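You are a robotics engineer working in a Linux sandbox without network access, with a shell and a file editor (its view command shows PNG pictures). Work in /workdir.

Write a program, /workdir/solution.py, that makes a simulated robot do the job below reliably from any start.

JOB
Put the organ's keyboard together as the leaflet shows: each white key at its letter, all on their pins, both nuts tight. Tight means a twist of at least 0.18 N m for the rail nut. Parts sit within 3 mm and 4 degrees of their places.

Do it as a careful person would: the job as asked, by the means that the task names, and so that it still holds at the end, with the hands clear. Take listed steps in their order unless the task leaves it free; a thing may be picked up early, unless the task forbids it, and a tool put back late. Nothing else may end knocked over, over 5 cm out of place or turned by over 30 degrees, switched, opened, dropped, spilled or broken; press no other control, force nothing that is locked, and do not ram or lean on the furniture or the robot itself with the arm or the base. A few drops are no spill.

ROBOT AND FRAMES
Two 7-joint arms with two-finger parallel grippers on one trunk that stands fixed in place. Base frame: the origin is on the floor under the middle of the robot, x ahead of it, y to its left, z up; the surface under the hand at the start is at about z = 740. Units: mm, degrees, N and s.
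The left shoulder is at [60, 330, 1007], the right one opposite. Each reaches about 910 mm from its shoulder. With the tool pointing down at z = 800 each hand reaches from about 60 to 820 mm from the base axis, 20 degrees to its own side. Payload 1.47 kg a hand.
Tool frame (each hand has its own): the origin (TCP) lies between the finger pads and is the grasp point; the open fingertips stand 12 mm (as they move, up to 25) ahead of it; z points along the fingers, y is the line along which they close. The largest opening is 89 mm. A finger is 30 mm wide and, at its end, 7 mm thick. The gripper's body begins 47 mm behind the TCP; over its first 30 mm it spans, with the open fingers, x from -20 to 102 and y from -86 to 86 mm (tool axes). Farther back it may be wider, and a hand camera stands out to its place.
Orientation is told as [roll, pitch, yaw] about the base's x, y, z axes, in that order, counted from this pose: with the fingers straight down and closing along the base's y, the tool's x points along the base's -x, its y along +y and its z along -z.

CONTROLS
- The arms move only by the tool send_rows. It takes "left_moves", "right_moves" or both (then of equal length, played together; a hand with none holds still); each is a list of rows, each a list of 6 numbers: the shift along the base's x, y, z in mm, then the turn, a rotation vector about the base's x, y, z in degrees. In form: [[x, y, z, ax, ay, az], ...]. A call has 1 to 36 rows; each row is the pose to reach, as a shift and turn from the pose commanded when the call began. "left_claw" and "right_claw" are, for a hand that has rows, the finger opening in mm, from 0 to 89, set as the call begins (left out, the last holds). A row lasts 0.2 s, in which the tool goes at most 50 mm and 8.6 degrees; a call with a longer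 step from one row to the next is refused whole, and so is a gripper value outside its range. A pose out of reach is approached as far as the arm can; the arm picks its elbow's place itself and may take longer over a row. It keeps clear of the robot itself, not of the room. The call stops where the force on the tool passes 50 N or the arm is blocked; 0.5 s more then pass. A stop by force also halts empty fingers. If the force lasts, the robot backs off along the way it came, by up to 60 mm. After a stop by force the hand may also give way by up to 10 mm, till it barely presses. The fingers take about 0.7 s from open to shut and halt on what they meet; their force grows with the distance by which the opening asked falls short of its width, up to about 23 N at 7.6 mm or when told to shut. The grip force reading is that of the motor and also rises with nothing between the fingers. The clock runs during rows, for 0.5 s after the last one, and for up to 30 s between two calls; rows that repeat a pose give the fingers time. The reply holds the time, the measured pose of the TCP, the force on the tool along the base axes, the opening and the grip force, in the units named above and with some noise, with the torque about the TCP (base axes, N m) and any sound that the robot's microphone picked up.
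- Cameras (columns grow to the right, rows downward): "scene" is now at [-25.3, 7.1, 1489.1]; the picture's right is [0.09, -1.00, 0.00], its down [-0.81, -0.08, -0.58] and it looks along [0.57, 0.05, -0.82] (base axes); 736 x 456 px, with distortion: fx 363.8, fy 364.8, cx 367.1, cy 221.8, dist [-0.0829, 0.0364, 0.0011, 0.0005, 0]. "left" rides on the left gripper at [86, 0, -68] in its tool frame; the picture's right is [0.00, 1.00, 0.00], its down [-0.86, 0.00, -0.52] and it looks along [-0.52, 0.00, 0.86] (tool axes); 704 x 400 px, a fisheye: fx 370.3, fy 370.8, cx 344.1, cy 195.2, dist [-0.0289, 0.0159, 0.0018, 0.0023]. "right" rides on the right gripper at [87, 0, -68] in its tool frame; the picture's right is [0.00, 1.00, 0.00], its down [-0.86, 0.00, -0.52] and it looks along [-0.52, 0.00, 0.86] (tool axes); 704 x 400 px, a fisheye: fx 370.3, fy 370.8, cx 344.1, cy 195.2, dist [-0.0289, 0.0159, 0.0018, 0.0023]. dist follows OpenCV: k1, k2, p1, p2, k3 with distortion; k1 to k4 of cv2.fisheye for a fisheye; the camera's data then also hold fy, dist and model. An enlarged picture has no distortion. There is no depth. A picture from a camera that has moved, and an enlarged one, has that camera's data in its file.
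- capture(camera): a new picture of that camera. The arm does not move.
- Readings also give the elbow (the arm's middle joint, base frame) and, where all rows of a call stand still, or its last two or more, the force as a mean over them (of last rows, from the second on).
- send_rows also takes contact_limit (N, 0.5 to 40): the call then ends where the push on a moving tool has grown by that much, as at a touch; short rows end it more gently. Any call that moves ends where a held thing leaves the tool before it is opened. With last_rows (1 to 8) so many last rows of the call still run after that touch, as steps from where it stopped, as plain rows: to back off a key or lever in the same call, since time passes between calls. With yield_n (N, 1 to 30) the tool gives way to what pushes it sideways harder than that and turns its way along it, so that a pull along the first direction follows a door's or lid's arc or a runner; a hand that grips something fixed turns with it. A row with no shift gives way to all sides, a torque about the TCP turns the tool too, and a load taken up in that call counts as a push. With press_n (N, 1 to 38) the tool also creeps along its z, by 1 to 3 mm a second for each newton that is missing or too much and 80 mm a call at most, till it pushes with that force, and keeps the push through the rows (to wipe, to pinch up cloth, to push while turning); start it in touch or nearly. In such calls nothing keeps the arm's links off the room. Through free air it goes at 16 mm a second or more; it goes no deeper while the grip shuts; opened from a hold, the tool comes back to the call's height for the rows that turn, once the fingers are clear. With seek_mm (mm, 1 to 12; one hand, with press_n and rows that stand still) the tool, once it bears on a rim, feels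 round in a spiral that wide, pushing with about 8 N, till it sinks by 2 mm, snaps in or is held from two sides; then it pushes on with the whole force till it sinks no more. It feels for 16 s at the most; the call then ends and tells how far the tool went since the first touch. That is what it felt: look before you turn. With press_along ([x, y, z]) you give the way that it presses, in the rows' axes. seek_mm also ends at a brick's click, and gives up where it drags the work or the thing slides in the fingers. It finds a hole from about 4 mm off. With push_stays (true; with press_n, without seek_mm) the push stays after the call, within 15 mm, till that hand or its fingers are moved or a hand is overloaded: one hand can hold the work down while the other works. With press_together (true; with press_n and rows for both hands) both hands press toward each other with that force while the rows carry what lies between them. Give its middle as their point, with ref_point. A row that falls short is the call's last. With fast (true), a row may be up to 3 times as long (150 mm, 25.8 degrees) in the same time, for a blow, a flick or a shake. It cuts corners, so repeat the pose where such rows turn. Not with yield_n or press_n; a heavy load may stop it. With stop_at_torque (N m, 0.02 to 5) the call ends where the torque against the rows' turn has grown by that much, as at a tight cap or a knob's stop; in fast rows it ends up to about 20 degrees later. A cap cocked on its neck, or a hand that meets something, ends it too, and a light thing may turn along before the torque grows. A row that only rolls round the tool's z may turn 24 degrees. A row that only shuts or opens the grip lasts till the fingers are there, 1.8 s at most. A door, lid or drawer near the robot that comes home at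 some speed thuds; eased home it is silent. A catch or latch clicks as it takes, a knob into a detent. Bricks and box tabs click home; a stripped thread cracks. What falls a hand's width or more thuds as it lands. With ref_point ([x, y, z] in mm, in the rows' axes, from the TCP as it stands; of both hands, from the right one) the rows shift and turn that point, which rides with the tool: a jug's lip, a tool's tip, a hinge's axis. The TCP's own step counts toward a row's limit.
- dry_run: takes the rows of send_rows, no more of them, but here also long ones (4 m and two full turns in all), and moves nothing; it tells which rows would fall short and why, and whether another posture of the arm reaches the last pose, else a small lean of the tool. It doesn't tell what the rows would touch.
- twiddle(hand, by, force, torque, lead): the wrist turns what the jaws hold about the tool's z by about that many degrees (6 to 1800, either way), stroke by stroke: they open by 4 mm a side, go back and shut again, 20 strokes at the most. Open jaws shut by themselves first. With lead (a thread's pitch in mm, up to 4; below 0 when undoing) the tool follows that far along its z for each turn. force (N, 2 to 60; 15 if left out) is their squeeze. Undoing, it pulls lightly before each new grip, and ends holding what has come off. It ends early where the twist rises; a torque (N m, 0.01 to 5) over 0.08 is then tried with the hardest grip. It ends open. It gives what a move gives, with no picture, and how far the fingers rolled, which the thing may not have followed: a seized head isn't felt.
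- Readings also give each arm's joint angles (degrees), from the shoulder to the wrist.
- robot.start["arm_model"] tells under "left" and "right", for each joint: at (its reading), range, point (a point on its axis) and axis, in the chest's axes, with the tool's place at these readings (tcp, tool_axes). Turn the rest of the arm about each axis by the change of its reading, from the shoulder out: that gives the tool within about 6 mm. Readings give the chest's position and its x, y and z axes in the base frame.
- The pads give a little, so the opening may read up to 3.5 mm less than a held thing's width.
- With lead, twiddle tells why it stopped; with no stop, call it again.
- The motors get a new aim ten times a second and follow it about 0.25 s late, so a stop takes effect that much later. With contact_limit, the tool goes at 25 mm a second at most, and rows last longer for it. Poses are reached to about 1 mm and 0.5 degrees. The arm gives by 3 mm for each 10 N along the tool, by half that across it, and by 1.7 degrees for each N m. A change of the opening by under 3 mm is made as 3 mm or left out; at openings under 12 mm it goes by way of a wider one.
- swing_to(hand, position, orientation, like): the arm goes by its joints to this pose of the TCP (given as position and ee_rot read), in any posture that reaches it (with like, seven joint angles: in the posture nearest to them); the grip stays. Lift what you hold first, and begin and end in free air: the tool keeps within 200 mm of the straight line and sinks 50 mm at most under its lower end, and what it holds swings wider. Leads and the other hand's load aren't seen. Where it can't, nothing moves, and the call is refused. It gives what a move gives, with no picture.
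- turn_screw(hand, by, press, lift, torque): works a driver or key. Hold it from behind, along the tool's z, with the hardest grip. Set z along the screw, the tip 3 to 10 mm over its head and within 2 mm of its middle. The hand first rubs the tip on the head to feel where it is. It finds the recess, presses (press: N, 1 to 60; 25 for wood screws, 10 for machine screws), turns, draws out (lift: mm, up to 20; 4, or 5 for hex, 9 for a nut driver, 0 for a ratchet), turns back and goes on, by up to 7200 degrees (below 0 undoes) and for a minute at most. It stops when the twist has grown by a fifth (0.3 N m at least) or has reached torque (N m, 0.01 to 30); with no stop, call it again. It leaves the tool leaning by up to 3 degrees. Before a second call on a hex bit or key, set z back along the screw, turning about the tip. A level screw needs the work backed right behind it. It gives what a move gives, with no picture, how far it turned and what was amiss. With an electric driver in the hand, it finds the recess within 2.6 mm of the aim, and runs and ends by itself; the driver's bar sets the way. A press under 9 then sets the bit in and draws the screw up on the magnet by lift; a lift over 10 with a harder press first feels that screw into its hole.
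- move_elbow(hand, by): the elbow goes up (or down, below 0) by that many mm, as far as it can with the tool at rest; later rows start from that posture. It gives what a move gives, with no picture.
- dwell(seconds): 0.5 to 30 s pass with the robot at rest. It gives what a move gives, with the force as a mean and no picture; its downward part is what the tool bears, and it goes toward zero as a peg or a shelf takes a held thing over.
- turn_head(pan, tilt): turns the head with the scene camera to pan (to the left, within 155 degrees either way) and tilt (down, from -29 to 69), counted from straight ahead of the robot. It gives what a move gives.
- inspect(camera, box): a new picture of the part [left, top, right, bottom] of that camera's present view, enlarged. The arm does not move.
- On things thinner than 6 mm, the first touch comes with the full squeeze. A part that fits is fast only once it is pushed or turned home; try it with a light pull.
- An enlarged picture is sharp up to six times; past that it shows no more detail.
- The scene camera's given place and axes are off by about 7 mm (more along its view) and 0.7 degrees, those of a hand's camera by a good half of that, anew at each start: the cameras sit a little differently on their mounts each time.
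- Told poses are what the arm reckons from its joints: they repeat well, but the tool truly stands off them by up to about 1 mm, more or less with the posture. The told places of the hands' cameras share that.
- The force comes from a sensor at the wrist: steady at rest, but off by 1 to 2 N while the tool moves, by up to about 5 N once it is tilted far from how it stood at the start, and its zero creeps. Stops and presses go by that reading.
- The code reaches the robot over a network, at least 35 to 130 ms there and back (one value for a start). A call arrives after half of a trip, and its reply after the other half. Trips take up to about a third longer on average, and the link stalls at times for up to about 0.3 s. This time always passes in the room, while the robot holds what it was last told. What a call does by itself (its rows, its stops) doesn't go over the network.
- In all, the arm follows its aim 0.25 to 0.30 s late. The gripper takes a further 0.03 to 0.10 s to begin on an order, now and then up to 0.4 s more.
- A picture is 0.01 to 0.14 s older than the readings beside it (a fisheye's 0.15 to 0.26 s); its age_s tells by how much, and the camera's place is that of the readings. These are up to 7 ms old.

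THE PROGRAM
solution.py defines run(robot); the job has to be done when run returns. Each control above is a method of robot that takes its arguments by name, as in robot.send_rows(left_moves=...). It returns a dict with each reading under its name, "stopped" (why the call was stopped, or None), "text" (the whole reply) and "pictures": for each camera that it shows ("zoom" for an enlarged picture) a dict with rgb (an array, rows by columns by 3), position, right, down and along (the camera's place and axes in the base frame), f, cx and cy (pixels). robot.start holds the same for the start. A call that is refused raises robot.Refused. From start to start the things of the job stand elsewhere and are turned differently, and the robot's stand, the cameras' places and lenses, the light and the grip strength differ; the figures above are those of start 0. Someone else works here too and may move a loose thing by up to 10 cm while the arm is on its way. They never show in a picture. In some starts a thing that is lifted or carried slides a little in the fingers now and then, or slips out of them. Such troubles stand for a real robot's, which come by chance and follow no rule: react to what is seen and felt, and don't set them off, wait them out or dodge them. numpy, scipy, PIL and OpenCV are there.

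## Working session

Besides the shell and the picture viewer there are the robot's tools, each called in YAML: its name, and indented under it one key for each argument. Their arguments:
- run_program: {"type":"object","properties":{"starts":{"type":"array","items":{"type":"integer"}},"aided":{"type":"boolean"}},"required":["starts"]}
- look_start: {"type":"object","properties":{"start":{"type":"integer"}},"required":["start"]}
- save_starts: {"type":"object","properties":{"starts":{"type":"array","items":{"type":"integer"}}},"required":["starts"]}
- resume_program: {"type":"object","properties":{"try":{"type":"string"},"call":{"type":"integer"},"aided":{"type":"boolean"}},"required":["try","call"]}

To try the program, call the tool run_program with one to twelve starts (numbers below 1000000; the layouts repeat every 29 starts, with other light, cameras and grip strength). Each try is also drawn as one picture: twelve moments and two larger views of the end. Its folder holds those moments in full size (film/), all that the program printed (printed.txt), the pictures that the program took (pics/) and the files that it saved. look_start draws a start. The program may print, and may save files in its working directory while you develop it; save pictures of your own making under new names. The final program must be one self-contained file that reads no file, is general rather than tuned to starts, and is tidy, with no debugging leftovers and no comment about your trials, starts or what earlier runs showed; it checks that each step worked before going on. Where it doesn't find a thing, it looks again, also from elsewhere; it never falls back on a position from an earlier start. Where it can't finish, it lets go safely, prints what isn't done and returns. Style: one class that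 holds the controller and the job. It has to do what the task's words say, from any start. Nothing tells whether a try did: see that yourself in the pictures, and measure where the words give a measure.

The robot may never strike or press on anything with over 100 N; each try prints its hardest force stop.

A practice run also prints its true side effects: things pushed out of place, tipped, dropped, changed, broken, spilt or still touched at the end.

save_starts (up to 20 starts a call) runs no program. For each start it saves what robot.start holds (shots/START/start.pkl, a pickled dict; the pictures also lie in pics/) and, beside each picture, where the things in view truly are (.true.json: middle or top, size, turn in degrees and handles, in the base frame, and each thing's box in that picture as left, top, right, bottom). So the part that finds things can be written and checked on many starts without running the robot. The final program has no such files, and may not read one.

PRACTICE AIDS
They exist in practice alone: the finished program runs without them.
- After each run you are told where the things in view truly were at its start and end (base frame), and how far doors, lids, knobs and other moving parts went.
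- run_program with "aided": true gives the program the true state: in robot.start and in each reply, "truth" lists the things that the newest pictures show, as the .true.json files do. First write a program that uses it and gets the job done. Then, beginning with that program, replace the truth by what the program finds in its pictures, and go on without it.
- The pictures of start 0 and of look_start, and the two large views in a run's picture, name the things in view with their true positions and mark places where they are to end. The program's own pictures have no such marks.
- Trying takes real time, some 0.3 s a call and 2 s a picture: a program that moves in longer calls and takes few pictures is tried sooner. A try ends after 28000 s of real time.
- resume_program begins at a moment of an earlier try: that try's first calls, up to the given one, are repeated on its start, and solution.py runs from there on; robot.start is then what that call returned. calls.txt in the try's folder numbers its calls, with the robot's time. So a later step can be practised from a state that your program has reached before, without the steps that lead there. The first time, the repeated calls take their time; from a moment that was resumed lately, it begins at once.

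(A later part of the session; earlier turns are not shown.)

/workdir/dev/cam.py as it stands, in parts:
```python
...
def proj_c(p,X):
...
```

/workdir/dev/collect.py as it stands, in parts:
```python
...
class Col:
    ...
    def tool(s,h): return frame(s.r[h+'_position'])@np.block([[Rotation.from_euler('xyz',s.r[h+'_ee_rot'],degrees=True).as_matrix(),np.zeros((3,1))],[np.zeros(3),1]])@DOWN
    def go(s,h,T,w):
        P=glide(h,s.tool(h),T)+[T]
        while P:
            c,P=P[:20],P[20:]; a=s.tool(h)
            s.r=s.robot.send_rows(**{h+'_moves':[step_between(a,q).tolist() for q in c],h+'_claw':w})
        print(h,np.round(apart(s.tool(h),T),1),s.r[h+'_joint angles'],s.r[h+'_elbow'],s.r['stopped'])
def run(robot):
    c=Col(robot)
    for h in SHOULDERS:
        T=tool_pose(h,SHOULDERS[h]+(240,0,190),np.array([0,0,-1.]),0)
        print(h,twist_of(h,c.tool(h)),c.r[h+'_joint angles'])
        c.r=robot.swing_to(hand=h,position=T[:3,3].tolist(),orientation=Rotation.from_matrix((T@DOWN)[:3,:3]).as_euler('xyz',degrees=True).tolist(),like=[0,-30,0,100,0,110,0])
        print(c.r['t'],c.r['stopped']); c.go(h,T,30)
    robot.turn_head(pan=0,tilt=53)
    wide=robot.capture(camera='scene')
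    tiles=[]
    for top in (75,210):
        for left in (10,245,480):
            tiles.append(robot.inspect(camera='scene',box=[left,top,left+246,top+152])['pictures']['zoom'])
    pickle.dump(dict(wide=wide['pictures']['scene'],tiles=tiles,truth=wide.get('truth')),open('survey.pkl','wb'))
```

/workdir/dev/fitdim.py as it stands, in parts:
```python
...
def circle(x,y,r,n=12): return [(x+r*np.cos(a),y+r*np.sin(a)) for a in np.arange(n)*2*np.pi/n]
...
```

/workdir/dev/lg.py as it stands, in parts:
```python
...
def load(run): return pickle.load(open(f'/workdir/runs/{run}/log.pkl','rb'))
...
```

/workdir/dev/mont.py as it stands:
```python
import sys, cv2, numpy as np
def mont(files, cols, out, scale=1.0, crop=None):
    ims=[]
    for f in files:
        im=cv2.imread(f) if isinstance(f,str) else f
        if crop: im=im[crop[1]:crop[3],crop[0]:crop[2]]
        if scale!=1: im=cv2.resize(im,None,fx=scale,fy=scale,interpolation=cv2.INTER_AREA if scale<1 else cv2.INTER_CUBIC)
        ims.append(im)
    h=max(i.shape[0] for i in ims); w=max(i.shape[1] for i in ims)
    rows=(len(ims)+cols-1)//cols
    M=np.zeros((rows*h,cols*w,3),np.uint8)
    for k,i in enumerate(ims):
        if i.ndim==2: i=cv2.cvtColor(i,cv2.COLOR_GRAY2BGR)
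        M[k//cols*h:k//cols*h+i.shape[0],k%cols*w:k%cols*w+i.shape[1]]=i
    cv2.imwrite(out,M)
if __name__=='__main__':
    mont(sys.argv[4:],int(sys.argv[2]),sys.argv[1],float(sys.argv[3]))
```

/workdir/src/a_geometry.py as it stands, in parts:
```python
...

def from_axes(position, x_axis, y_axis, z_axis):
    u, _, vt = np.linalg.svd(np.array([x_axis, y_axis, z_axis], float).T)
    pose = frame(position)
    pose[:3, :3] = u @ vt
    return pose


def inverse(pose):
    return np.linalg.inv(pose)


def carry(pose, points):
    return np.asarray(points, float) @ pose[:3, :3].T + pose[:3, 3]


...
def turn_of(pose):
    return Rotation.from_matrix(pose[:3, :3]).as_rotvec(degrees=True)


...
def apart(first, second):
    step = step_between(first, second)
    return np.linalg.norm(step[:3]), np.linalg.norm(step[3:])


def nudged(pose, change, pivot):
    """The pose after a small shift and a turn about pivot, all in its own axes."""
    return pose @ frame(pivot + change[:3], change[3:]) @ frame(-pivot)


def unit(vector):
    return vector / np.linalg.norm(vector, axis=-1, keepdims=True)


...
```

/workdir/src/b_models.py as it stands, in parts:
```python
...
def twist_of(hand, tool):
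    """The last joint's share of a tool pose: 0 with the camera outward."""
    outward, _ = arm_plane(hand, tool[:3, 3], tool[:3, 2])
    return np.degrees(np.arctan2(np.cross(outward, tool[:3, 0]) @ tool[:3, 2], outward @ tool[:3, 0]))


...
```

```bash
cd /workdir && python3 - <<'EOF'
import pickle,sys,cv2
sys.path.insert(0,'dev')
from mont import mont
ims=[]
for s in (1,16):
    d=pickle.load(open(f'runs/012_start{s}/survey.pkl','rb'))
    ims.append(d['wide']['rgb'][...,::-1].copy())
    print([(t['f'],t['cx'],t['cy'],t['rgb'].shape,t['along']) for t in d['tiles']])
    mont([t['rgb'][...,::-1].copy() for t in d['tiles']],3,f'tmp/t{s}.png',1/3)
    ims.append(cv2.imread(f'tmp/t{s}.png'))
mont(ims,2,'tmp/m.png')
EOF
```

```text
[(1043.8, 1048.1, 435.3, (454, 736, 3), array([ 6.017e-01, -5.000e-04, -7.987e-01])), (1096.5, 365.5, 438.8, (454, 736, 3), array([ 6.017e-01, -5.000e-04, -7.987e-01])), (1048.3, -318.5, 435.7, (454, 736, 3), array([ 6.017e-01, -5.000e-04, -7.987e-01])), (1046.6, 1049.2, 40.4, (454, 736, 3), array([ 6.017e-01, -5.000e-04, -7.987e-01])), (1099.5, 365.5, 35.5, (454, 736, 3), array([ 6.017e-01, -5.000e-04, -7.987e-01])), (1050.4, -319.1, 40.1, (454, 736, 3), array([ 6.017e-01, -5.000e-04, -7.987e-01]))]
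[(1075.0, 1048.1, 435.3, (454, 736, 3), array([ 6.025e-01,  3.000e-04, -7.982e-01])), (1130.1, 365.5, 438.6, (454, 736, 3), array([ 6.025e-01,  3.000e-04, -7.982e-01])), (1079.7, -318.5, 435.7, (454, 736, 3), array([ 6.025e-01,  3.000e-04, -7.982e-01])), (1077.9, 1048.9, 40.4, (454, 736, 3), array([ 6.025e-01,  3.000e-04, -7.982e-01])), (1133.2, 365.5, 35.5, (454, 736, 3), array([ 6.025e-01,  3.000e-04, -7.982e-01])), (1082.6, -319.4, 39.9, (454, 736, 3), array([ 6.025e-01,  3.000e-04, -7.982e-01]))]
```

View /workdir/tmp/m.png

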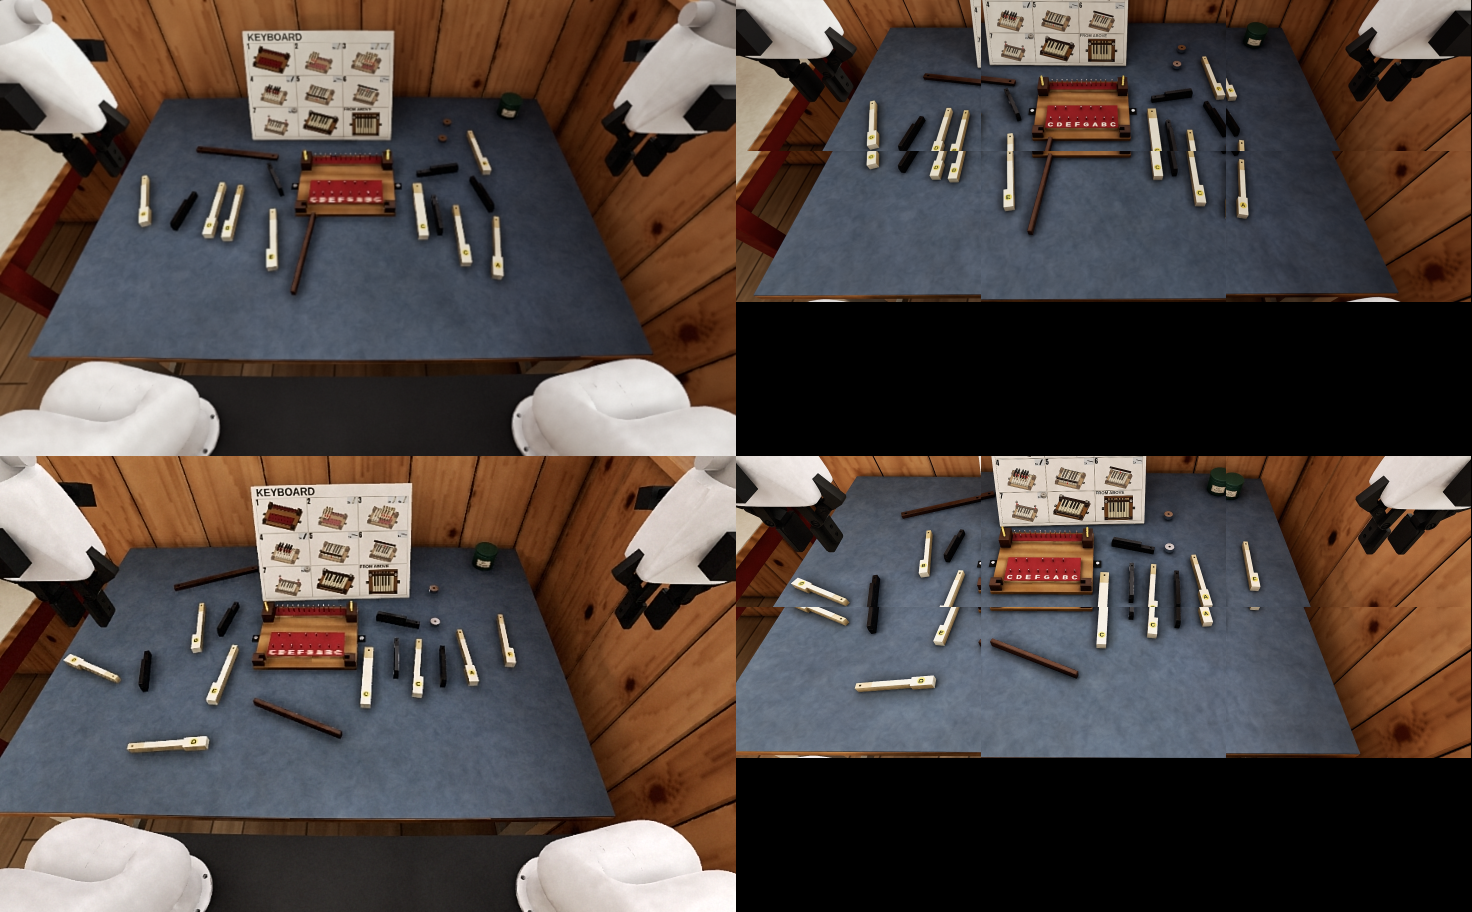

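```bash
cd /workdir && python3 - <<'EOF'
s=open('dev/collect.py').read()
s=s.replace("(240,0,190)","(200,0,230)").replace("        print(h,twist_of(h,c.tool(h)),c.r[h+'_joint angles'])\n","").replace("print(c.r['t'],c.r['stopped']); ","").replace("        print(h,np.round","        if apart(s.tool(h),T)[0]>2: print(h,np.round")
open('dev/collect.py','w').write(s)
EOF
cat src/a_geometry.py src/b_models.py dev/collect.py > solution.py
```

```text
(no output)
```

run_program:
  starts: [2,8,9,13,17,18]
  aided: true

```text
start 2: the program ran to its end; ended at 11 s after 12 calls; force stops 0; side effects: none; picture: runs/013_start2/film.png
truly, at the start (base frame, mm): white organ key middle [612.0, -191.0, 749.0], turned -88.0 degrees; black organ key middle [620.0, 518.0, 754.0], turned -107.0 degrees; white organ key middle [537.0, 439.0, 749.0], turned -95.0 degrees; black organ key middle [627.0, 339.0, 754.0], turned 81.0 degrees; white organ key middle [591.0, 265.0, 749.0], turned 109.0 degrees; white organ key middle [675.0, -348.0, 749.0], turned -108.0 degrees; black organ key middle [520.0, -142.0, 754.0], turned -101.0 degrees; white organ key middle [502.0, 610.0, 749.0], turned -20.0 degrees; black organ key middle [574.0, -235.0, 754.0], turned -92.0 degrees; white organ key middle [583.0, -282.0, 749.0], turned -92.0 degrees; black organ key middle [756.0, -120.0, 754.0], turned 159.0 degrees; white organ key middle [579.0, 390.0, 749.0], turned -90.0 degrees; wide organ key middle [627.0, -76.0, 749.0], turned 75.0 degrees; front strip middle [396.0, 126.0, 751.0], turned -124.0 degrees; hold-down rail middle [726.0, 416.0, 746.0], turned 84.0 degrees; rail nut middle [859.0, -297.0, 748.0], turned 107.0 degrees
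truly, at the end (base frame, mm): white organ key middle [612.0, -191.0, 749.0], turned -88.0 degrees; black organ key middle [620.0, 518.0, 754.0], turned -107.0 degrees; white organ key middle [537.0, 439.0, 749.0], turned -95.0 degrees; black organ key middle [627.0, 339.0, 754.0], turned 81.0 degrees; white organ key middle [591.0, 265.0, 749.0], turned 109.0 degrees; white organ key middle [675.0, -348.0, 749.0], turned -108.0 degrees; black organ key middle [520.0, -142.0, 754.0], turned -101.0 degrees; white organ key middle [502.0, 610.0, 749.0], turned -20.0 degrees; black organ key middle [574.0, -235.0, 754.0], turned -92.0 degrees; white organ key middle [583.0, -282.0, 749.0], turned -92.0 degrees; black organ key middle [756.0, -120.0, 754.0], turned 159.0 degrees; white organ key middle [579.0, 390.0, 749.0], turned -90.0 degrees; wide organ key middle [627.0, -76.0, 749.0], turned 75.0 degrees; front strip middle [396.0, 126.0, 751.0], turned -124.0 degrees; hold-down rail middle [726.0, 416.0, 746.0], turned 84.0 degrees; rail nut middle [859.0, -297.0, 748.0], turned 107.0 degrees

start 8: the program ran to its end; ended at 12 s after 12 calls; force stops 0; side effects: none; picture: runs/013_start8/film.png
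truly, at the start (base frame, mm): white organ key middle [580.0, -132.0, 749.0], turned -89.0 degrees; black organ key middle [445.0, 507.0, 754.0], turned 42.0 degrees; white organ key middle [599.0, 499.0, 749.0], turned -80.0 degrees; black organ key middle [594.0, 369.0, 754.0], turned -88.0 degrees; white organ key middle [526.0, 300.0, 749.0], turned -74.0 degrees; white organ key middle [591.0, -319.0, 749.0], turned -76.0 degrees; black organ key middle [608.0, -75.0, 754.0], turned -89.0 degrees; white organ key middle [542.0, 682.0, 749.0], turned 99.0 degrees; black organ key middle [540.0, -177.0, 754.0], turned -87.0 degrees; white organ key middle [523.0, -236.0, 749.0], turned 93.0 degrees; black organ key middle [748.0, -131.0, 754.0], turned 76.0 degrees; white organ key middle [593.0, 434.0, 749.0], turned -84.0 degrees; wide organ key middle [575.0, -13.0, 749.0], turned -106.0 degrees; front strip middle [415.0, 198.0, 751.0], turned 157.0 degrees; hold-down rail middle [806.0, 437.0, 746.0], turned -39.0 degrees; rail nut middle [753.0, -185.0, 748.0], turned -76.0 degrees
truly, at the end (base frame, mm): white organ key middle [580.0, -132.0, 749.0], turned -89.0 degrees; black organ key middle [445.0, 507.0, 754.0], turned 42.0 degrees; white organ key middle [599.0, 499.0, 749.0], turned -80.0 degrees; black organ key middle [594.0, 369.0, 754.0], turned -88.0 degrees; white organ key middle [526.0, 300.0, 749.0], turned -74.0 degrees; white organ key middle [591.0, -319.0, 749.0], turned -76.0 degrees; black organ key middle [608.0, -75.0, 754.0], turned -89.0 degrees; white organ key middle [542.0, 682.0, 749.0], turned 99.0 degrees; black organ key middle [540.0, -177.0, 754.0], turned -87.0 degrees; white organ key middle [523.0, -236.0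, 749.0], turned 93.0 degrees; black organ key middle [748.0, -131.0, 754.0], turned 76.0 degrees; white organ key middle [593.0, 434.0, 749.0], turned -84.0 degrees; wide organ key middle [575.0, -13.0, 749.0], turned -106.0 degrees; front strip middle [415.0, 198.0, 751.0], turned 157.0 degrees; hold-down rail middle [806.0, 437.0, 746.0], turned -39.0 degrees; rail nut middle [753.0, -185.0, 748.0], turned -76.0 degrees

start 9: the program ran to its end; ended at 11 s after 12 calls; force stops 0; side effects: none; picture: runs/013_start9/film.png
truly, at the start (base frame, mm): white organ key middle [548.0, -174.0, 749.0], turned 89.0 degrees; black organ key middle [620.0, 515.0, 754.0], turned -125.0 degrees; white organ key middle [583.0, 438.0, 749.0], turned 91.0 degrees; black organ key middle [597.0, 335.0, 754.0], turned -86.0 degrees; white organ key middle [639.0, 289.0, 749.0], turned -84.0 degrees; white organ key middle [719.0, -431.0, 749.0], turned 145.0 degrees; black organ key middle [713.0, -159.0, 754.0], turned -60.0 degrees; white organ key middle [443.0, 557.0, 749.0], turned -105.0 degrees; black organ key middle [731.0, -219.0, 754.0], turned -86.0 degrees; white organ key middle [609.0, -276.0, 749.0], turned -83.0 degrees; black organ key middle [865.0, -109.0, 754.0], turned -17.0 degrees; white organ key middle [595.0, 385.0, 749.0], turned -91.0 degrees; wide organ key middle [550.0, -63.0, 749.0], turned 73.0 degrees; front strip middle [439.0, 88.0, 751.0], turned -62.0 degrees; hold-down rail middle [766.0, 448.0, 746.0], turned -62.0 degrees; rail nut middle [835.0, -231.0, 748.0], turned 41.0 degrees
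truly, at the end (base frame, mm): white organ key middle [548.0, -174.0, 749.0], turned 89.0 degrees; black organ key middle [620.0, 515.0, 754.0], turned -125.0 degrees; white organ key middle [583.0, 438.0, 749.0], turned 91.0 degrees; black organ key middle [597.0, 335.0, 754.0], turned -86.0 degrees; white organ key middle [639.0, 289.0, 749.0], turned -84.0 degrees; white organ key middle [719.0, -431.0, 749.0], turned 145.0 degrees; black organ key middle [713.0, -159.0, 754.0], turned -60.0 degrees; white organ key middle [443.0, 557.0, 749.0], turned -105.0 degrees; black organ key middle [731.0, -219.0, 754.0], turned -86.0 degrees; white organ key middle [609.0, -276.0, 749.0], turned -83.0 degrees; black organ key middle [865.0, -109.0, 754.0], turned -17.0 degrees; white organ key middle [595.0, 385.0, 749.0], turned -91.0 degrees; wide organ key middle [550.0, -63.0, 749.0], turned 73.0 degrees; front strip middle [439.0, 88.0, 751.0], turned -62.0 degrees; hold-down rail middle [766.0, 448.0, 746.0], turned -62.0 degrees; rail nut middle [835.0, -231.0, 748.0], turned 41.0 degrees

start 13: the program ran to its end; ended at 11 s after 12 calls; force stops 0; side effects: none; picture: runs/013_start13/film.png
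truly, at the start (base frame, mm): white organ key middle [586.0, -288.0, 749.0], turned -93.0 degrees; black organ key middle [540.0, 381.0, 754.0], turned -90.0 degrees; white organ key middle [453.0, 223.0, 749.0], turned 84.0 degrees; black organ key middle [746.0, 228.0, 754.0], turned -93.0 degrees; white organ key middle [547.0, 157.0, 749.0], turned -78.0 degrees; white organ key middle [551.0, -493.0, 749.0], turned -88.0 degrees; black organ key middle [478.0, -225.0, 754.0], turned -98.0 degrees; white organ key middle [563.0, 483.0, 749.0], turned -45.0 degrees; black organ key middle [534.0, -331.0, 754.0], turned -87.0 degrees; white organ key middle [632.0, -373.0, 749.0], turned -94.0 degrees; black organ key middle [721.0, -272.0, 754.0], turned -171.0 degrees; white organ key middle [596.0, 285.0, 749.0], turned -91.0 degrees; wide organ key middle [593.0, -165.0, 749.0], turned -103.0 degrees; front strip middle [443.0, -3.0, 751.0], turned -67.0 degrees; hold-down rail middle [867.0, 378.0, 746.0], turned 124.0 degrees; rail nut middle [772.0, -299.0, 748.0], turned 72.0 degrees
truly, at the end (base frame, mm): white organ key middle [586.0, -288.0, 749.0], turned -93.0 degrees; black organ key middle [540.0, 381.0, 754.0], turned -90.0 degrees; white organ key middle [453.0, 223.0, 749.0], turned 84.0 degrees; black organ key middle [746.0, 228.0, 754.0], turned -93.0 degrees; white organ key middle [547.0, 157.0, 749.0], turned -78.0 degrees; white organ key middle [551.0, -493.0, 749.0], turned -88.0 degrees; black organ key middle [478.0, -225.0, 754.0], turned -98.0 degrees; white organ key middle [563.0, 483.0, 749.0], turned -45.0 degrees; black organ key middle [534.0, -331.0, 754.0], turned -87.0 degrees; white organ key middle [632.0,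 -373.0, 749.0], turned -94.0 degrees; black organ key middle [721.0, -272.0, 754.0], turned -171.0 degrees; white organ key middle [596.0, 285.0, 749.0], turned -91.0 degrees; wide organ key middle [593.0, -165.0, 749.0], turned -103.0 degrees; front strip middle [443.0, -3.0, 751.0], turned -67.0 degrees; hold-down rail middle [867.0, 378.0, 746.0], turned 124.0 degrees; rail nut middle [772.0, -299.0, 748.0], turned 72.0 degrees

start 17: the program ran to its end; ended at 11 s after 12 calls; force stops 0; side effects: none; picture: runs/013_start17/film.png
truly, at the start (base frame, mm): white organ key middle [552.0, -275.0, 749.0], turned -92.0 degrees; black organ key middle [371.0, 270.0, 754.0], turned 36.0 degrees; white organ key middle [622.0, 362.0, 749.0], turned -88.0 degrees; black organ key middle [627.0, 186.0, 754.0], turned -73.0 degrees; white organ key middle [406.0, 113.0, 749.0], turned 30.0 degrees; white organ key middle [747.0, -497.0, 749.0], turned 14.0 degrees; black organ key middle [547.0, -218.0, 754.0], turned -78.0 degrees; white organ key middle [631.0, 534.0, 749.0], turned -65.0 degrees; black organ key middle [735.0, -316.0, 754.0], turned 94.0 degrees; white organ key middle [595.0, -374.0, 749.0], turned -92.0 degrees; black organ key middle [736.0, -236.0, 754.0], turned -34.0 degrees; white organ key middle [601.0, 276.0, 749.0], turned -92.0 degrees; wide organ key middle [591.0, -157.0, 749.0], turned -98.0 degrees; front strip middle [421.0, -110.0, 751.0], turned 114.0 degrees; hold-down rail middle [902.0, 326.0, 746.0], turned -44.0 degrees; rail nut middle [907.0, -298.0, 748.0], turned 146.0 degrees
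truly, at the end (base frame, mm): white organ key middle [552.0, -275.0, 749.0], turned -92.0 degrees; black organ key middle [371.0, 270.0, 754.0], turned 36.0 degrees; white organ key middle [622.0, 362.0, 749.0], turned -88.0 degrees; black organ key middle [627.0, 186.0, 754.0], turned -73.0 degrees; white organ key middle [406.0, 113.0, 749.0], turned 30.0 degrees; white organ key middle [747.0, -497.0, 749.0], turned 14.0 degrees; black organ key middle [547.0, -218.0, 754.0], turned -78.0 degrees; white organ key middle [631.0, 534.0, 749.0], turned -65.0 degrees; black organ key middle [735.0, -316.0, 754.0], turned 94.0 degrees; white organ key middle [595.0, -374.0, 749.0], turned -92.0 degrees; black organ key middle [736.0, -236.0, 754.0], turned -34.0 degrees; white organ key middle [601.0, 276.0, 749.0], turned -92.0 degrees; wide organ key middle [591.0, -157.0, 749.0], turned -98.0 degrees; front strip middle [421.0, -110.0, 751.0], turned 114.0 degrees; hold-down rail middle [902.0, 326.0, 746.0], turned -44.0 degrees; rail nut middle [907.0, -298.0, 748.0], turned 146.0 degrees

start 18: the program ran to its end; ended at 11 s after 12 calls; force stops 0; side effects: none; picture: runs/013_start18/film.png
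truly, at the start (base frame, mm): white organ key middle [573.0, -228.0, 749.0], turned -88.0 degrees; black organ key middle [563.0, 449.0, 754.0], turned -79.0 degrees; white organ key middle [486.0, 387.0, 749.0], turned -93.0 degrees; black organ key middle [548.0, 301.0, 754.0], turned -89.0 degrees; white organ key middle [518.0, 244.0, 749.0], turned -93.0 degrees; white organ key middle [579.0, -402.0, 749.0], turned -136.0 degrees; black organ key middle [611.0, -188.0, 754.0], turned -87.0 degrees; white organ key middle [490.0, 524.0, 749.0], turned 80.0 degrees; black organ key middle [600.0, -277.0, 754.0], turned -100.0 degrees; white organ key middle [398.0, -283.0, 749.0], turned 134.0 degrees; black organ key middle [749.0, -167.0, 754.0], turned -168.0 degrees; white organ key middle [614.0, 341.0, 749.0], turned -91.0 degrees; wide organ key middle [560.0, -127.0, 749.0], turned -105.0 degrees; front strip middle [473.0, 17.0, 751.0], turned 46.0 degrees; hold-down rail middle [809.0, 377.0, 746.0], turned -109.0 degrees; rail nut middle [763.0, -283.0, 748.0], turned -90.0 degrees
truly, at the end (base frame, mm): white organ key middle [573.0, -228.0, 749.0], turned -88.0 degrees; black organ key middle [563.0, 449.0, 754.0], turned -79.0 degrees; white organ key middle [486.0, 387.0, 749.0], turned -93.0 degrees; black organ key middle [548.0, 301.0, 754.0], turned -89.0 degrees; white organ key middle [518.0, 244.0, 749.0], turned -93.0 degrees; white organ key middle [579.0, -402.0, 749.0], turned -136.0 degrees; black organ key middle [611.0, -188.0, 754.0], turned -87.0 degrees; white organ key middle [490.0, 524.0, 749.0], turned 80.0 degrees; black organ key middle [600.0, -277.0, 754.0], turned -100.0 degrees; white organ key middle [398.0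, -283.0, 749.0], turned 134.0 degrees; black organ key middle [749.0, -167.0, 754.0], turned -168.0 degrees; white organ key middle [614.0, 341.0, 749.0], turned -91.0 degrees; wide organ key middle [560.0, -127.0, 749.0], turned -105.0 degrees; front strip middle [473.0, 17.0, 751.0], turned 46.0 degrees; hold-down rail middle [809.0, 377.0, 746.0], turned -109.0 degrees; rail nut middle [763.0, -283.0, 748.0], turned -90.0 degrees
```

```bash
cd /workdir && cat > src/c_vision.py <<'EOF'


# ---------------------------------------------------------------- fitting models to pictures

def make_view(picture):
    return Record(rgb=np.asarray(picture['rgb'], np.float32), f=picture['f'],
                  centre=np.array([picture['cx'], picture['cy']]),
                  pose=from_axes(picture['position'], picture['right'], picture['down'], picture['along']))


def stitch(views, f):
    """One picture from several that were taken from one place; later ones lie on top."""
    whole = views[0]
    size = np.ceil(np.array(whole.rgb.shape[1::-1]) * f / whole.f).astype(int)
    result = Record(rgb=np.zeros((size[1], size[0], 3), np.float32), f=f,
                    centre=whole.centre * f / whole.f, pose=whole.pose)
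    for view in views:
        warp = np.c_[np.eye(2) * f / view.f, result.centre - view.centre * f / view.f]
        inside = np.pad(np.ones(np.subtract(view.rgb.shape[:2], 6), np.uint8), 3)
        covered = cv2.warpAffine(inside, warp, size, flags=cv2.INTER_NEAREST) > 0
        result.rgb[covered] = cv2.warpAffine(view.rgb, warp, size, flags=cv2.INTER_CUBIC)[covered]
    result.rgb.clip(0, 255, out=result.rgb)
    return result


def to_pixels(view, in_camera):
    return view.f * in_camera[..., :2] / np.maximum(in_camera[..., 2:], 1) + view.centre


def project(view, points):
    return to_pixels(view, carry(inverse(view.pose), points))


def on_level(view, pixels, z):
    rays = np.c_[(np.asarray(pixels, float) - view.centre) / view.f, np.ones(len(pixels))] @ view.pose[:3, :3].T
    return view.pose[:3, 3] + rays * (z - view.pose[2, 3]) / np.minimum(rays[:, 2:], -1e-3)


def sample(image, pixels):
    pixels = pixels.astype(np.float32)
    return cv2.remap(image, pixels[..., 0], pixels[..., 1], cv2.INTER_LINEAR, borderMode=cv2.BORDER_REPLICATE)


def in_picture(view, pixels, border=0):
    return ((pixels >= border) & (pixels < np.subtract(view.rgb.shape[1::-1], border + 1))).all(-1)


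def hidden(view, points, things):
    """Which points lie behind the solids of the things, given as (shape, pose)."""
    covered = np.zeros(len(points), bool)
    for shape, pose in things:
        back = inverse(pose)
        local, eye = carry(back, points), carry(back, view.pose[:3, 3])
        for planes in shape.planes:
            depth = local @ planes[:, :3].T + planes[:, 3] + 0.15
            slope = (eye - local) @ planes[:, :3].T
            cut = -depth / np.where(abs(slope) < 1e-9, 1e-9, slope)
            enter, leave = np.where(slope < 0, cut, 0).max(1), np.where(slope >= 0, cut, 1).min(1)
            covered |= np.maximum(enter, 0) < np.minimum(leave, 1)
    return covered


def visible_edges(view, shape, pose, blockers):
    points = carry(pose, shape.points)
    seen = in_picture(view, project(view, points), 4) & (carry(inverse(view.pose), points)[:, 2] > 20)
    seen[seen] = ~hidden(view, points[seen], [(shape, pose), *blockers])
    return shape.points[seen], shape.directions[seen]


def edge_normals(view, to_camera, points, directions):
    pixels = to_pixels(view, carry(to_camera, points))
    tangents = unit(to_pixels(view, carry(to_camera, points + 0.1 * directions)) - pixels + 1e-12)
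    return pixels, tangents, tangents[:, ::-1] * (1, -1)


def edge_maps(rgb, blur):
    """How edge-like each pixel is, for eight directions of the edge's normal."""
    smooth = cv2.GaussianBlur(rgb, (0, 0), 1)
    light = smooth.mean(2) + 25
    dx, dy = (cv2.Sobel(smooth, -1, *order, scale=1 / 8) for order in ((1, 0), (0, 1)))
    xx, xy, yy = (dx * dx).sum(2), (dx * dy).sum(2), (dy * dy).sum(2)
    strength = np.sqrt(xx + yy) / light
    strength = strength ** 2 / (strength ** 2 + 0.07 ** 2)
    angle = np.arctan2(2 * xy, xx - yy) / 2
    return np.array([cv2.GaussianBlur(strength * np.cos(angle - k * np.pi / 8) ** 12, (0, 0), blur)
                     for k in range(8)], np.float32)


def search(view, shape, pose, blockers, offsets):
    """The pose whose edges match best among all combinations of six lists of offsets."""
    points, directions = visible_edges(view, shape, pose, blockers)
    if len(points) < 8:
        return pose
    every = slice(None, None, max(1, len(points) // 130))
    points, directions = points[every], directions[every]
    to_camera = inverse(view.pose) @ pose
    normals = edge_normals(view, to_camera, points, directions)[2]
    bins = np.rint(np.arctan2(normals[:, 1], normals[:, 0]) * 8 / np.pi).astype(int) % 8
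    shifts = np.array(list(itertools.product(*offsets[:3])), float)
    turns = np.array(list(itertools.product(*offsets[3:])), float)
    moved = (shifts @ to_camera[:3, :3].T).astype(np.float32)[:, None]
    pixels = np.array([to_pixels(view, moved + carry(nudged(to_camera, np.r_[0, 0, 0, turn], shape.middle), points))
                       for turn in turns], np.float32)
    pixels = np.rint(pixels).clip(0, np.subtract(view.rgb.shape[1::-1], 1)).astype(np.int32)
    (left, top), (right, bottom) = pixels.min((0, 1, 2)), pixels.max((0, 1, 2))
    stride = max([np.diff(values[:2])[0] for values in offsets[:3] if len(values) > 1] + [1])
    scale = view.f / np.linalg.norm(carry(to_camera, points.mean(0)))
    maps = edge_maps(view.rgb[top:bottom + 1, left:right + 1], max(1.0, 0.5 * stride * scale))
    scores = maps[bins, pixels[..., 1] - top, pixels[..., 0] - left].mean(2)
    turn, shift = np.unravel_index(scores.argmax(), scores.shape)
    return nudged(pose, np.r_[shifts[shift], turns[turn]], shape.middle)


def nearest_edges(view, pixels, tangents, normals, reach):
    """Sub-pixel distance along each normal to a picture edge, and that edge's weight."""
    steps = np.arange(-reach - 2, reach + 2.1, 0.5)
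    across = pixels[:, None] + steps[:, None] * normals[:, None]
    profile = np.mean([sample(view.rgb, across + k * tangents[:, None]) for k in range(-2, 3)], axis=0)
    slope = 2 * np.linalg.norm(ndimage.gaussian_filter1d(profile, 1.4, axis=1, order=1), axis=2)
    contrast = slope / (ndimage.gaussian_filter1d(profile.mean(2), 3, axis=1) + 30)
    peaks = (slope >= np.roll(slope, 1, 1)) & (slope > np.roll(slope, -1, 1)) & (abs(steps) <= reach)
    merit = np.where(peaks & (contrast > 0.025), np.sqrt(contrast) * np.exp(-(steps / reach) ** 2), 0)
    row, best = np.arange(len(pixels)), merit.argmax(1).clip(1, len(steps) - 2)
    before, peak, after = (slope[row, best + k] for k in (-1, 0, 1))
    distance = steps[best] + 0.25 * ((before - after) / np.minimum(before - 2 * peak + after, -1e-6)).clip(-1, 1)
    return distance, np.minimum(contrast[row, best] / 0.1, 1) * (merit.max(1) > 0)


def fit(view, shape, pose, blockers, leeway, reaches=(6, 4, 3, 2, 2), expected=None):
    """Refines a pose on the picture's edges. Leeway is its likely error from the expected pose.

    Returns the pose, the share of the visible model edges that the picture bears out,
    and how many edge points were visible.
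    """
    expected = pose if expected is None else expected
    stiffness = np.diag(1 / np.square(leeway))
    for index, reach in enumerate((*reaches, 2)):
        if index in (0, len(reaches) - 1):
            points, directions = visible_edges(view, shape, pose, blockers)
        if len(points) < 8:
            return Record(pose=pose, support=0.0, seen=0)
        to_camera = inverse(view.pose) @ pose
        pixels, tangents, normals = edge_normals(view, to_camera, points, directions)
        distance, weight = nearest_edges(view, pixels, tangents, normals, reach)
        if index == len(reaches):
            return Record(pose=pose, support=np.mean(weight * np.exp(-(distance / 0.9) ** 2)), seen=len(points))
        local = carry(to_camera, points)
        pull = np.c_[normals, -(normals * local[:, :2]).sum(1) / local[:, 2]] * view.f / local[:, 2:]
        pull = pull @ to_camera[:3, :3]
        jacobian = np.c_[pull, np.radians(np.cross(points - shape.middle, pull))]
        weight = weight / (1 + (distance / (0.25 * reach)) ** 2) / 1.5
        drift = inverse(pose) @ expected
        drift = np.r_[carry(drift, shape.middle) - shape.middle, turn_of(drift)]
        change = np.linalg.solve(stiffness + jacobian.T @ (jacobian * weight[:, None]),
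                                 stiffness @ drift + jacobian.T @ (weight * distance))
        pose = nudged(pose, change, shape.middle)
EOF
cat > dev/viz.py <<'EOF'
import sys,pickle,glob,time; sys.path[:0]=['/workdir','/workdir/dev']
import numpy as np, cv2
from mont import mont
np.set_printoptions(precision=2,suppress=True,linewidth=200)
def source(*parts):
    import types
    m=types.ModuleType('S'); exec(compile(''.join(open(f).read() for f in sorted(glob.glob('/workdir/src/*.py'))),'/workdir/tmp/all.py','exec'),m.__dict__)
    open('/workdir/tmp/all.py','w').write(''.join(open(f).read() for f in sorted(glob.glob('/workdir/src/*.py'))))
    return m
S=source()
def bgr(view,gamma=.75): return np.ascontiguousarray((255*(np.clip(view.rgb,0,255)/255)**gamma).astype(np.uint8)[...,::-1])
def draw(im,view,shape,pose,blockers=(),col=(0,255,0),k=1,r=1):
    P,_=S.visible_edges(view,shape,pose,list(blockers))
    for u in S.project(view,S.carry(pose,P)): cv2.circle(im,tuple(np.rint((u+.5)*k-.5).astype(int).tolist()),r,col,-1) if r else im.__setitem__((int(u[1]*k+.5),int(u[0]*k+.5)),col)
def survey(run):
    import cam
    d=pickle.load(open(f'/workdir/runs/{run}/survey.pkl','rb')); w=d['wide']
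    f=w['f']*.93; U,V=np.meshgrid(np.arange(736),np.arange(454))
    uv=cam.proj_c(w,np.stack([(U-367.5)/f,(V-226.5)/f,np.ones_like(U)],-1)).astype(np.float32)
    whole=dict(w,rgb=cv2.remap(w['rgb'],uv[...,0],uv[...,1],cv2.INTER_CUBIC),f=f,cx=367.5,cy=226.5)
    return S.stitch([S.make_view(p) for p in [whole]+d['tiles']],1100),d['truth']
RUNS=['012_start1','012_start16']+[f'013_start{s}' for s in (2,8,9,13,17,18)]
EOF
python3 - <<'EOF'
import sys; sys.path.insert(0,'dev')
from viz import *
ims=[]
for r in RUNS:
    v,T=survey(r); ims.append(bgr(v,1)[300:950,300:1900])
mont(ims[2:],2,'tmp/m.png',0.5)
cv2.imwrite('tmp/a.png',ims[4])
EOF
```

```text
(no output)
```

View /workdir/tmp/m.png

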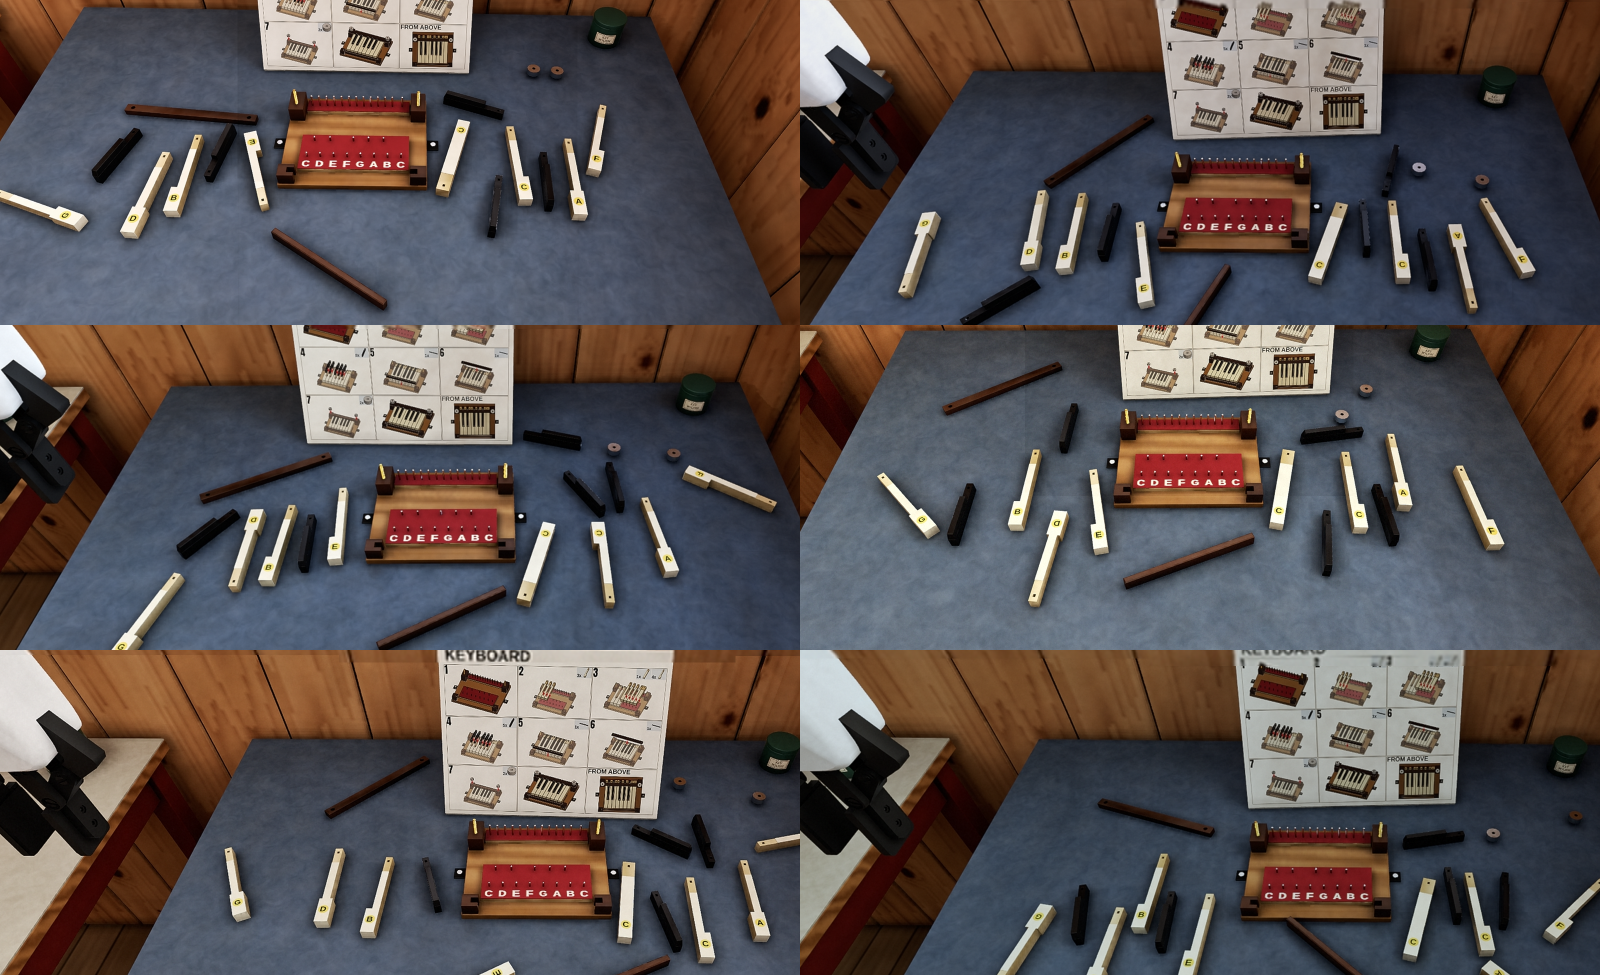

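```bash
cd /workdir && cat > src/d_finding.py <<'EOF'


# ---------------------------------------------------------------- finding things on the table

CELL = 2.0
GRID = np.stack(np.meshgrid(np.arange(150, 1150, CELL), np.arange(-900, 1000, CELL), indexing='ij'), -1)
ON_TABLE = (8, 8, 1.5, 0.4, 0.4, 5)


def top_view(view, z):
    pixels = project(view, np.dstack([GRID, np.full(GRID.shape[:2], z)]))
    return sample(view.rgb, pixels), in_picture(view, pixels)


def cells(points):
    """Column and row of points in a top view."""
    return np.rint((np.asarray(points)[..., :2] - GRID[0, 0]) / CELL)[..., ::-1].astype(np.int32)


def blobs(mask, opening=1):
    """The connected pieces of a mask, largest first."""
    mask = cv2.morphologyEx(mask.astype(np.uint8), cv2.MORPH_OPEN, np.ones((opening, opening), np.uint8))
    count, labels, stats, _ = cv2.connectedComponentsWithStats(mask)
    return (labels == label for label in sorted(range(1, count), key=lambda label: -stats[label, 4]))


def shadow_of(view, shape, pose, z, margin):
    """The cells of a top view at height z that a thing covers in the picture."""
    mask = np.zeros(GRID.shape[:2], np.uint8)
    for solid in shape.solids:
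        cv2.fillConvexPoly(mask, cv2.convexHull(cells(on_level(view, project(view, carry(pose, solid)), z))), 1)
    return cv2.dilate(mask, np.ones((2 * round(margin / CELL) + 1,) * 2, np.uint8)) > 0


def tones(rgb, seen):
    """Lightness and warmth as logarithms against the blue table top nearby, and where that top is."""
    logs = np.log(rgb + 8)
    light, warmth = logs.mean(2), logs[..., 0] - logs[..., 2]
    blue = seen & (warmth < min(-0.1, 0.55 * np.percentile(warmth[seen], 15)))
    bare = blue & (abs(light - np.median(light[blue])) < 0.7)
    weight = cv2.blur(bare.astype(np.float32), (91, 91)) + 1e-3
    light, warmth = (tone - (cv2.blur(tone * bare, (91, 91)) + 1e-3 * np.median(tone[bare])) / weight
                     for tone in (light, warmth))
    return light, warmth, bare
EOF
python3 - <<'EOF'
import sys; sys.path.insert(0,'dev')
from viz import *
ims=[]
for r in RUNS:
    v,T=survey(r); rgb,seen=S.top_view(v,755); l,w,b=S.tones(rgb,seen)
    im=np.full(rgb.shape,60,np.uint8); im[b]=(90,60,40)
    im[(l<-0.45)]=(0,200,0); im[(w>0.5)&(l<0.3)]=(0,60,200); im[(l>0.4)&(w>0.25)]=255; im[(w>0.2)&(im[...,0]<100)&(im[...,2]<100)&(l>-.45)]=(200,0,200)
    ims.append(im[::-1,::-1][30:,70:-70].copy())
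mont([ims[i] for i in (0,1,3,4,5,7)],2,'tmp/m.png',0.9)
EOF
```

```text
(no output)
```

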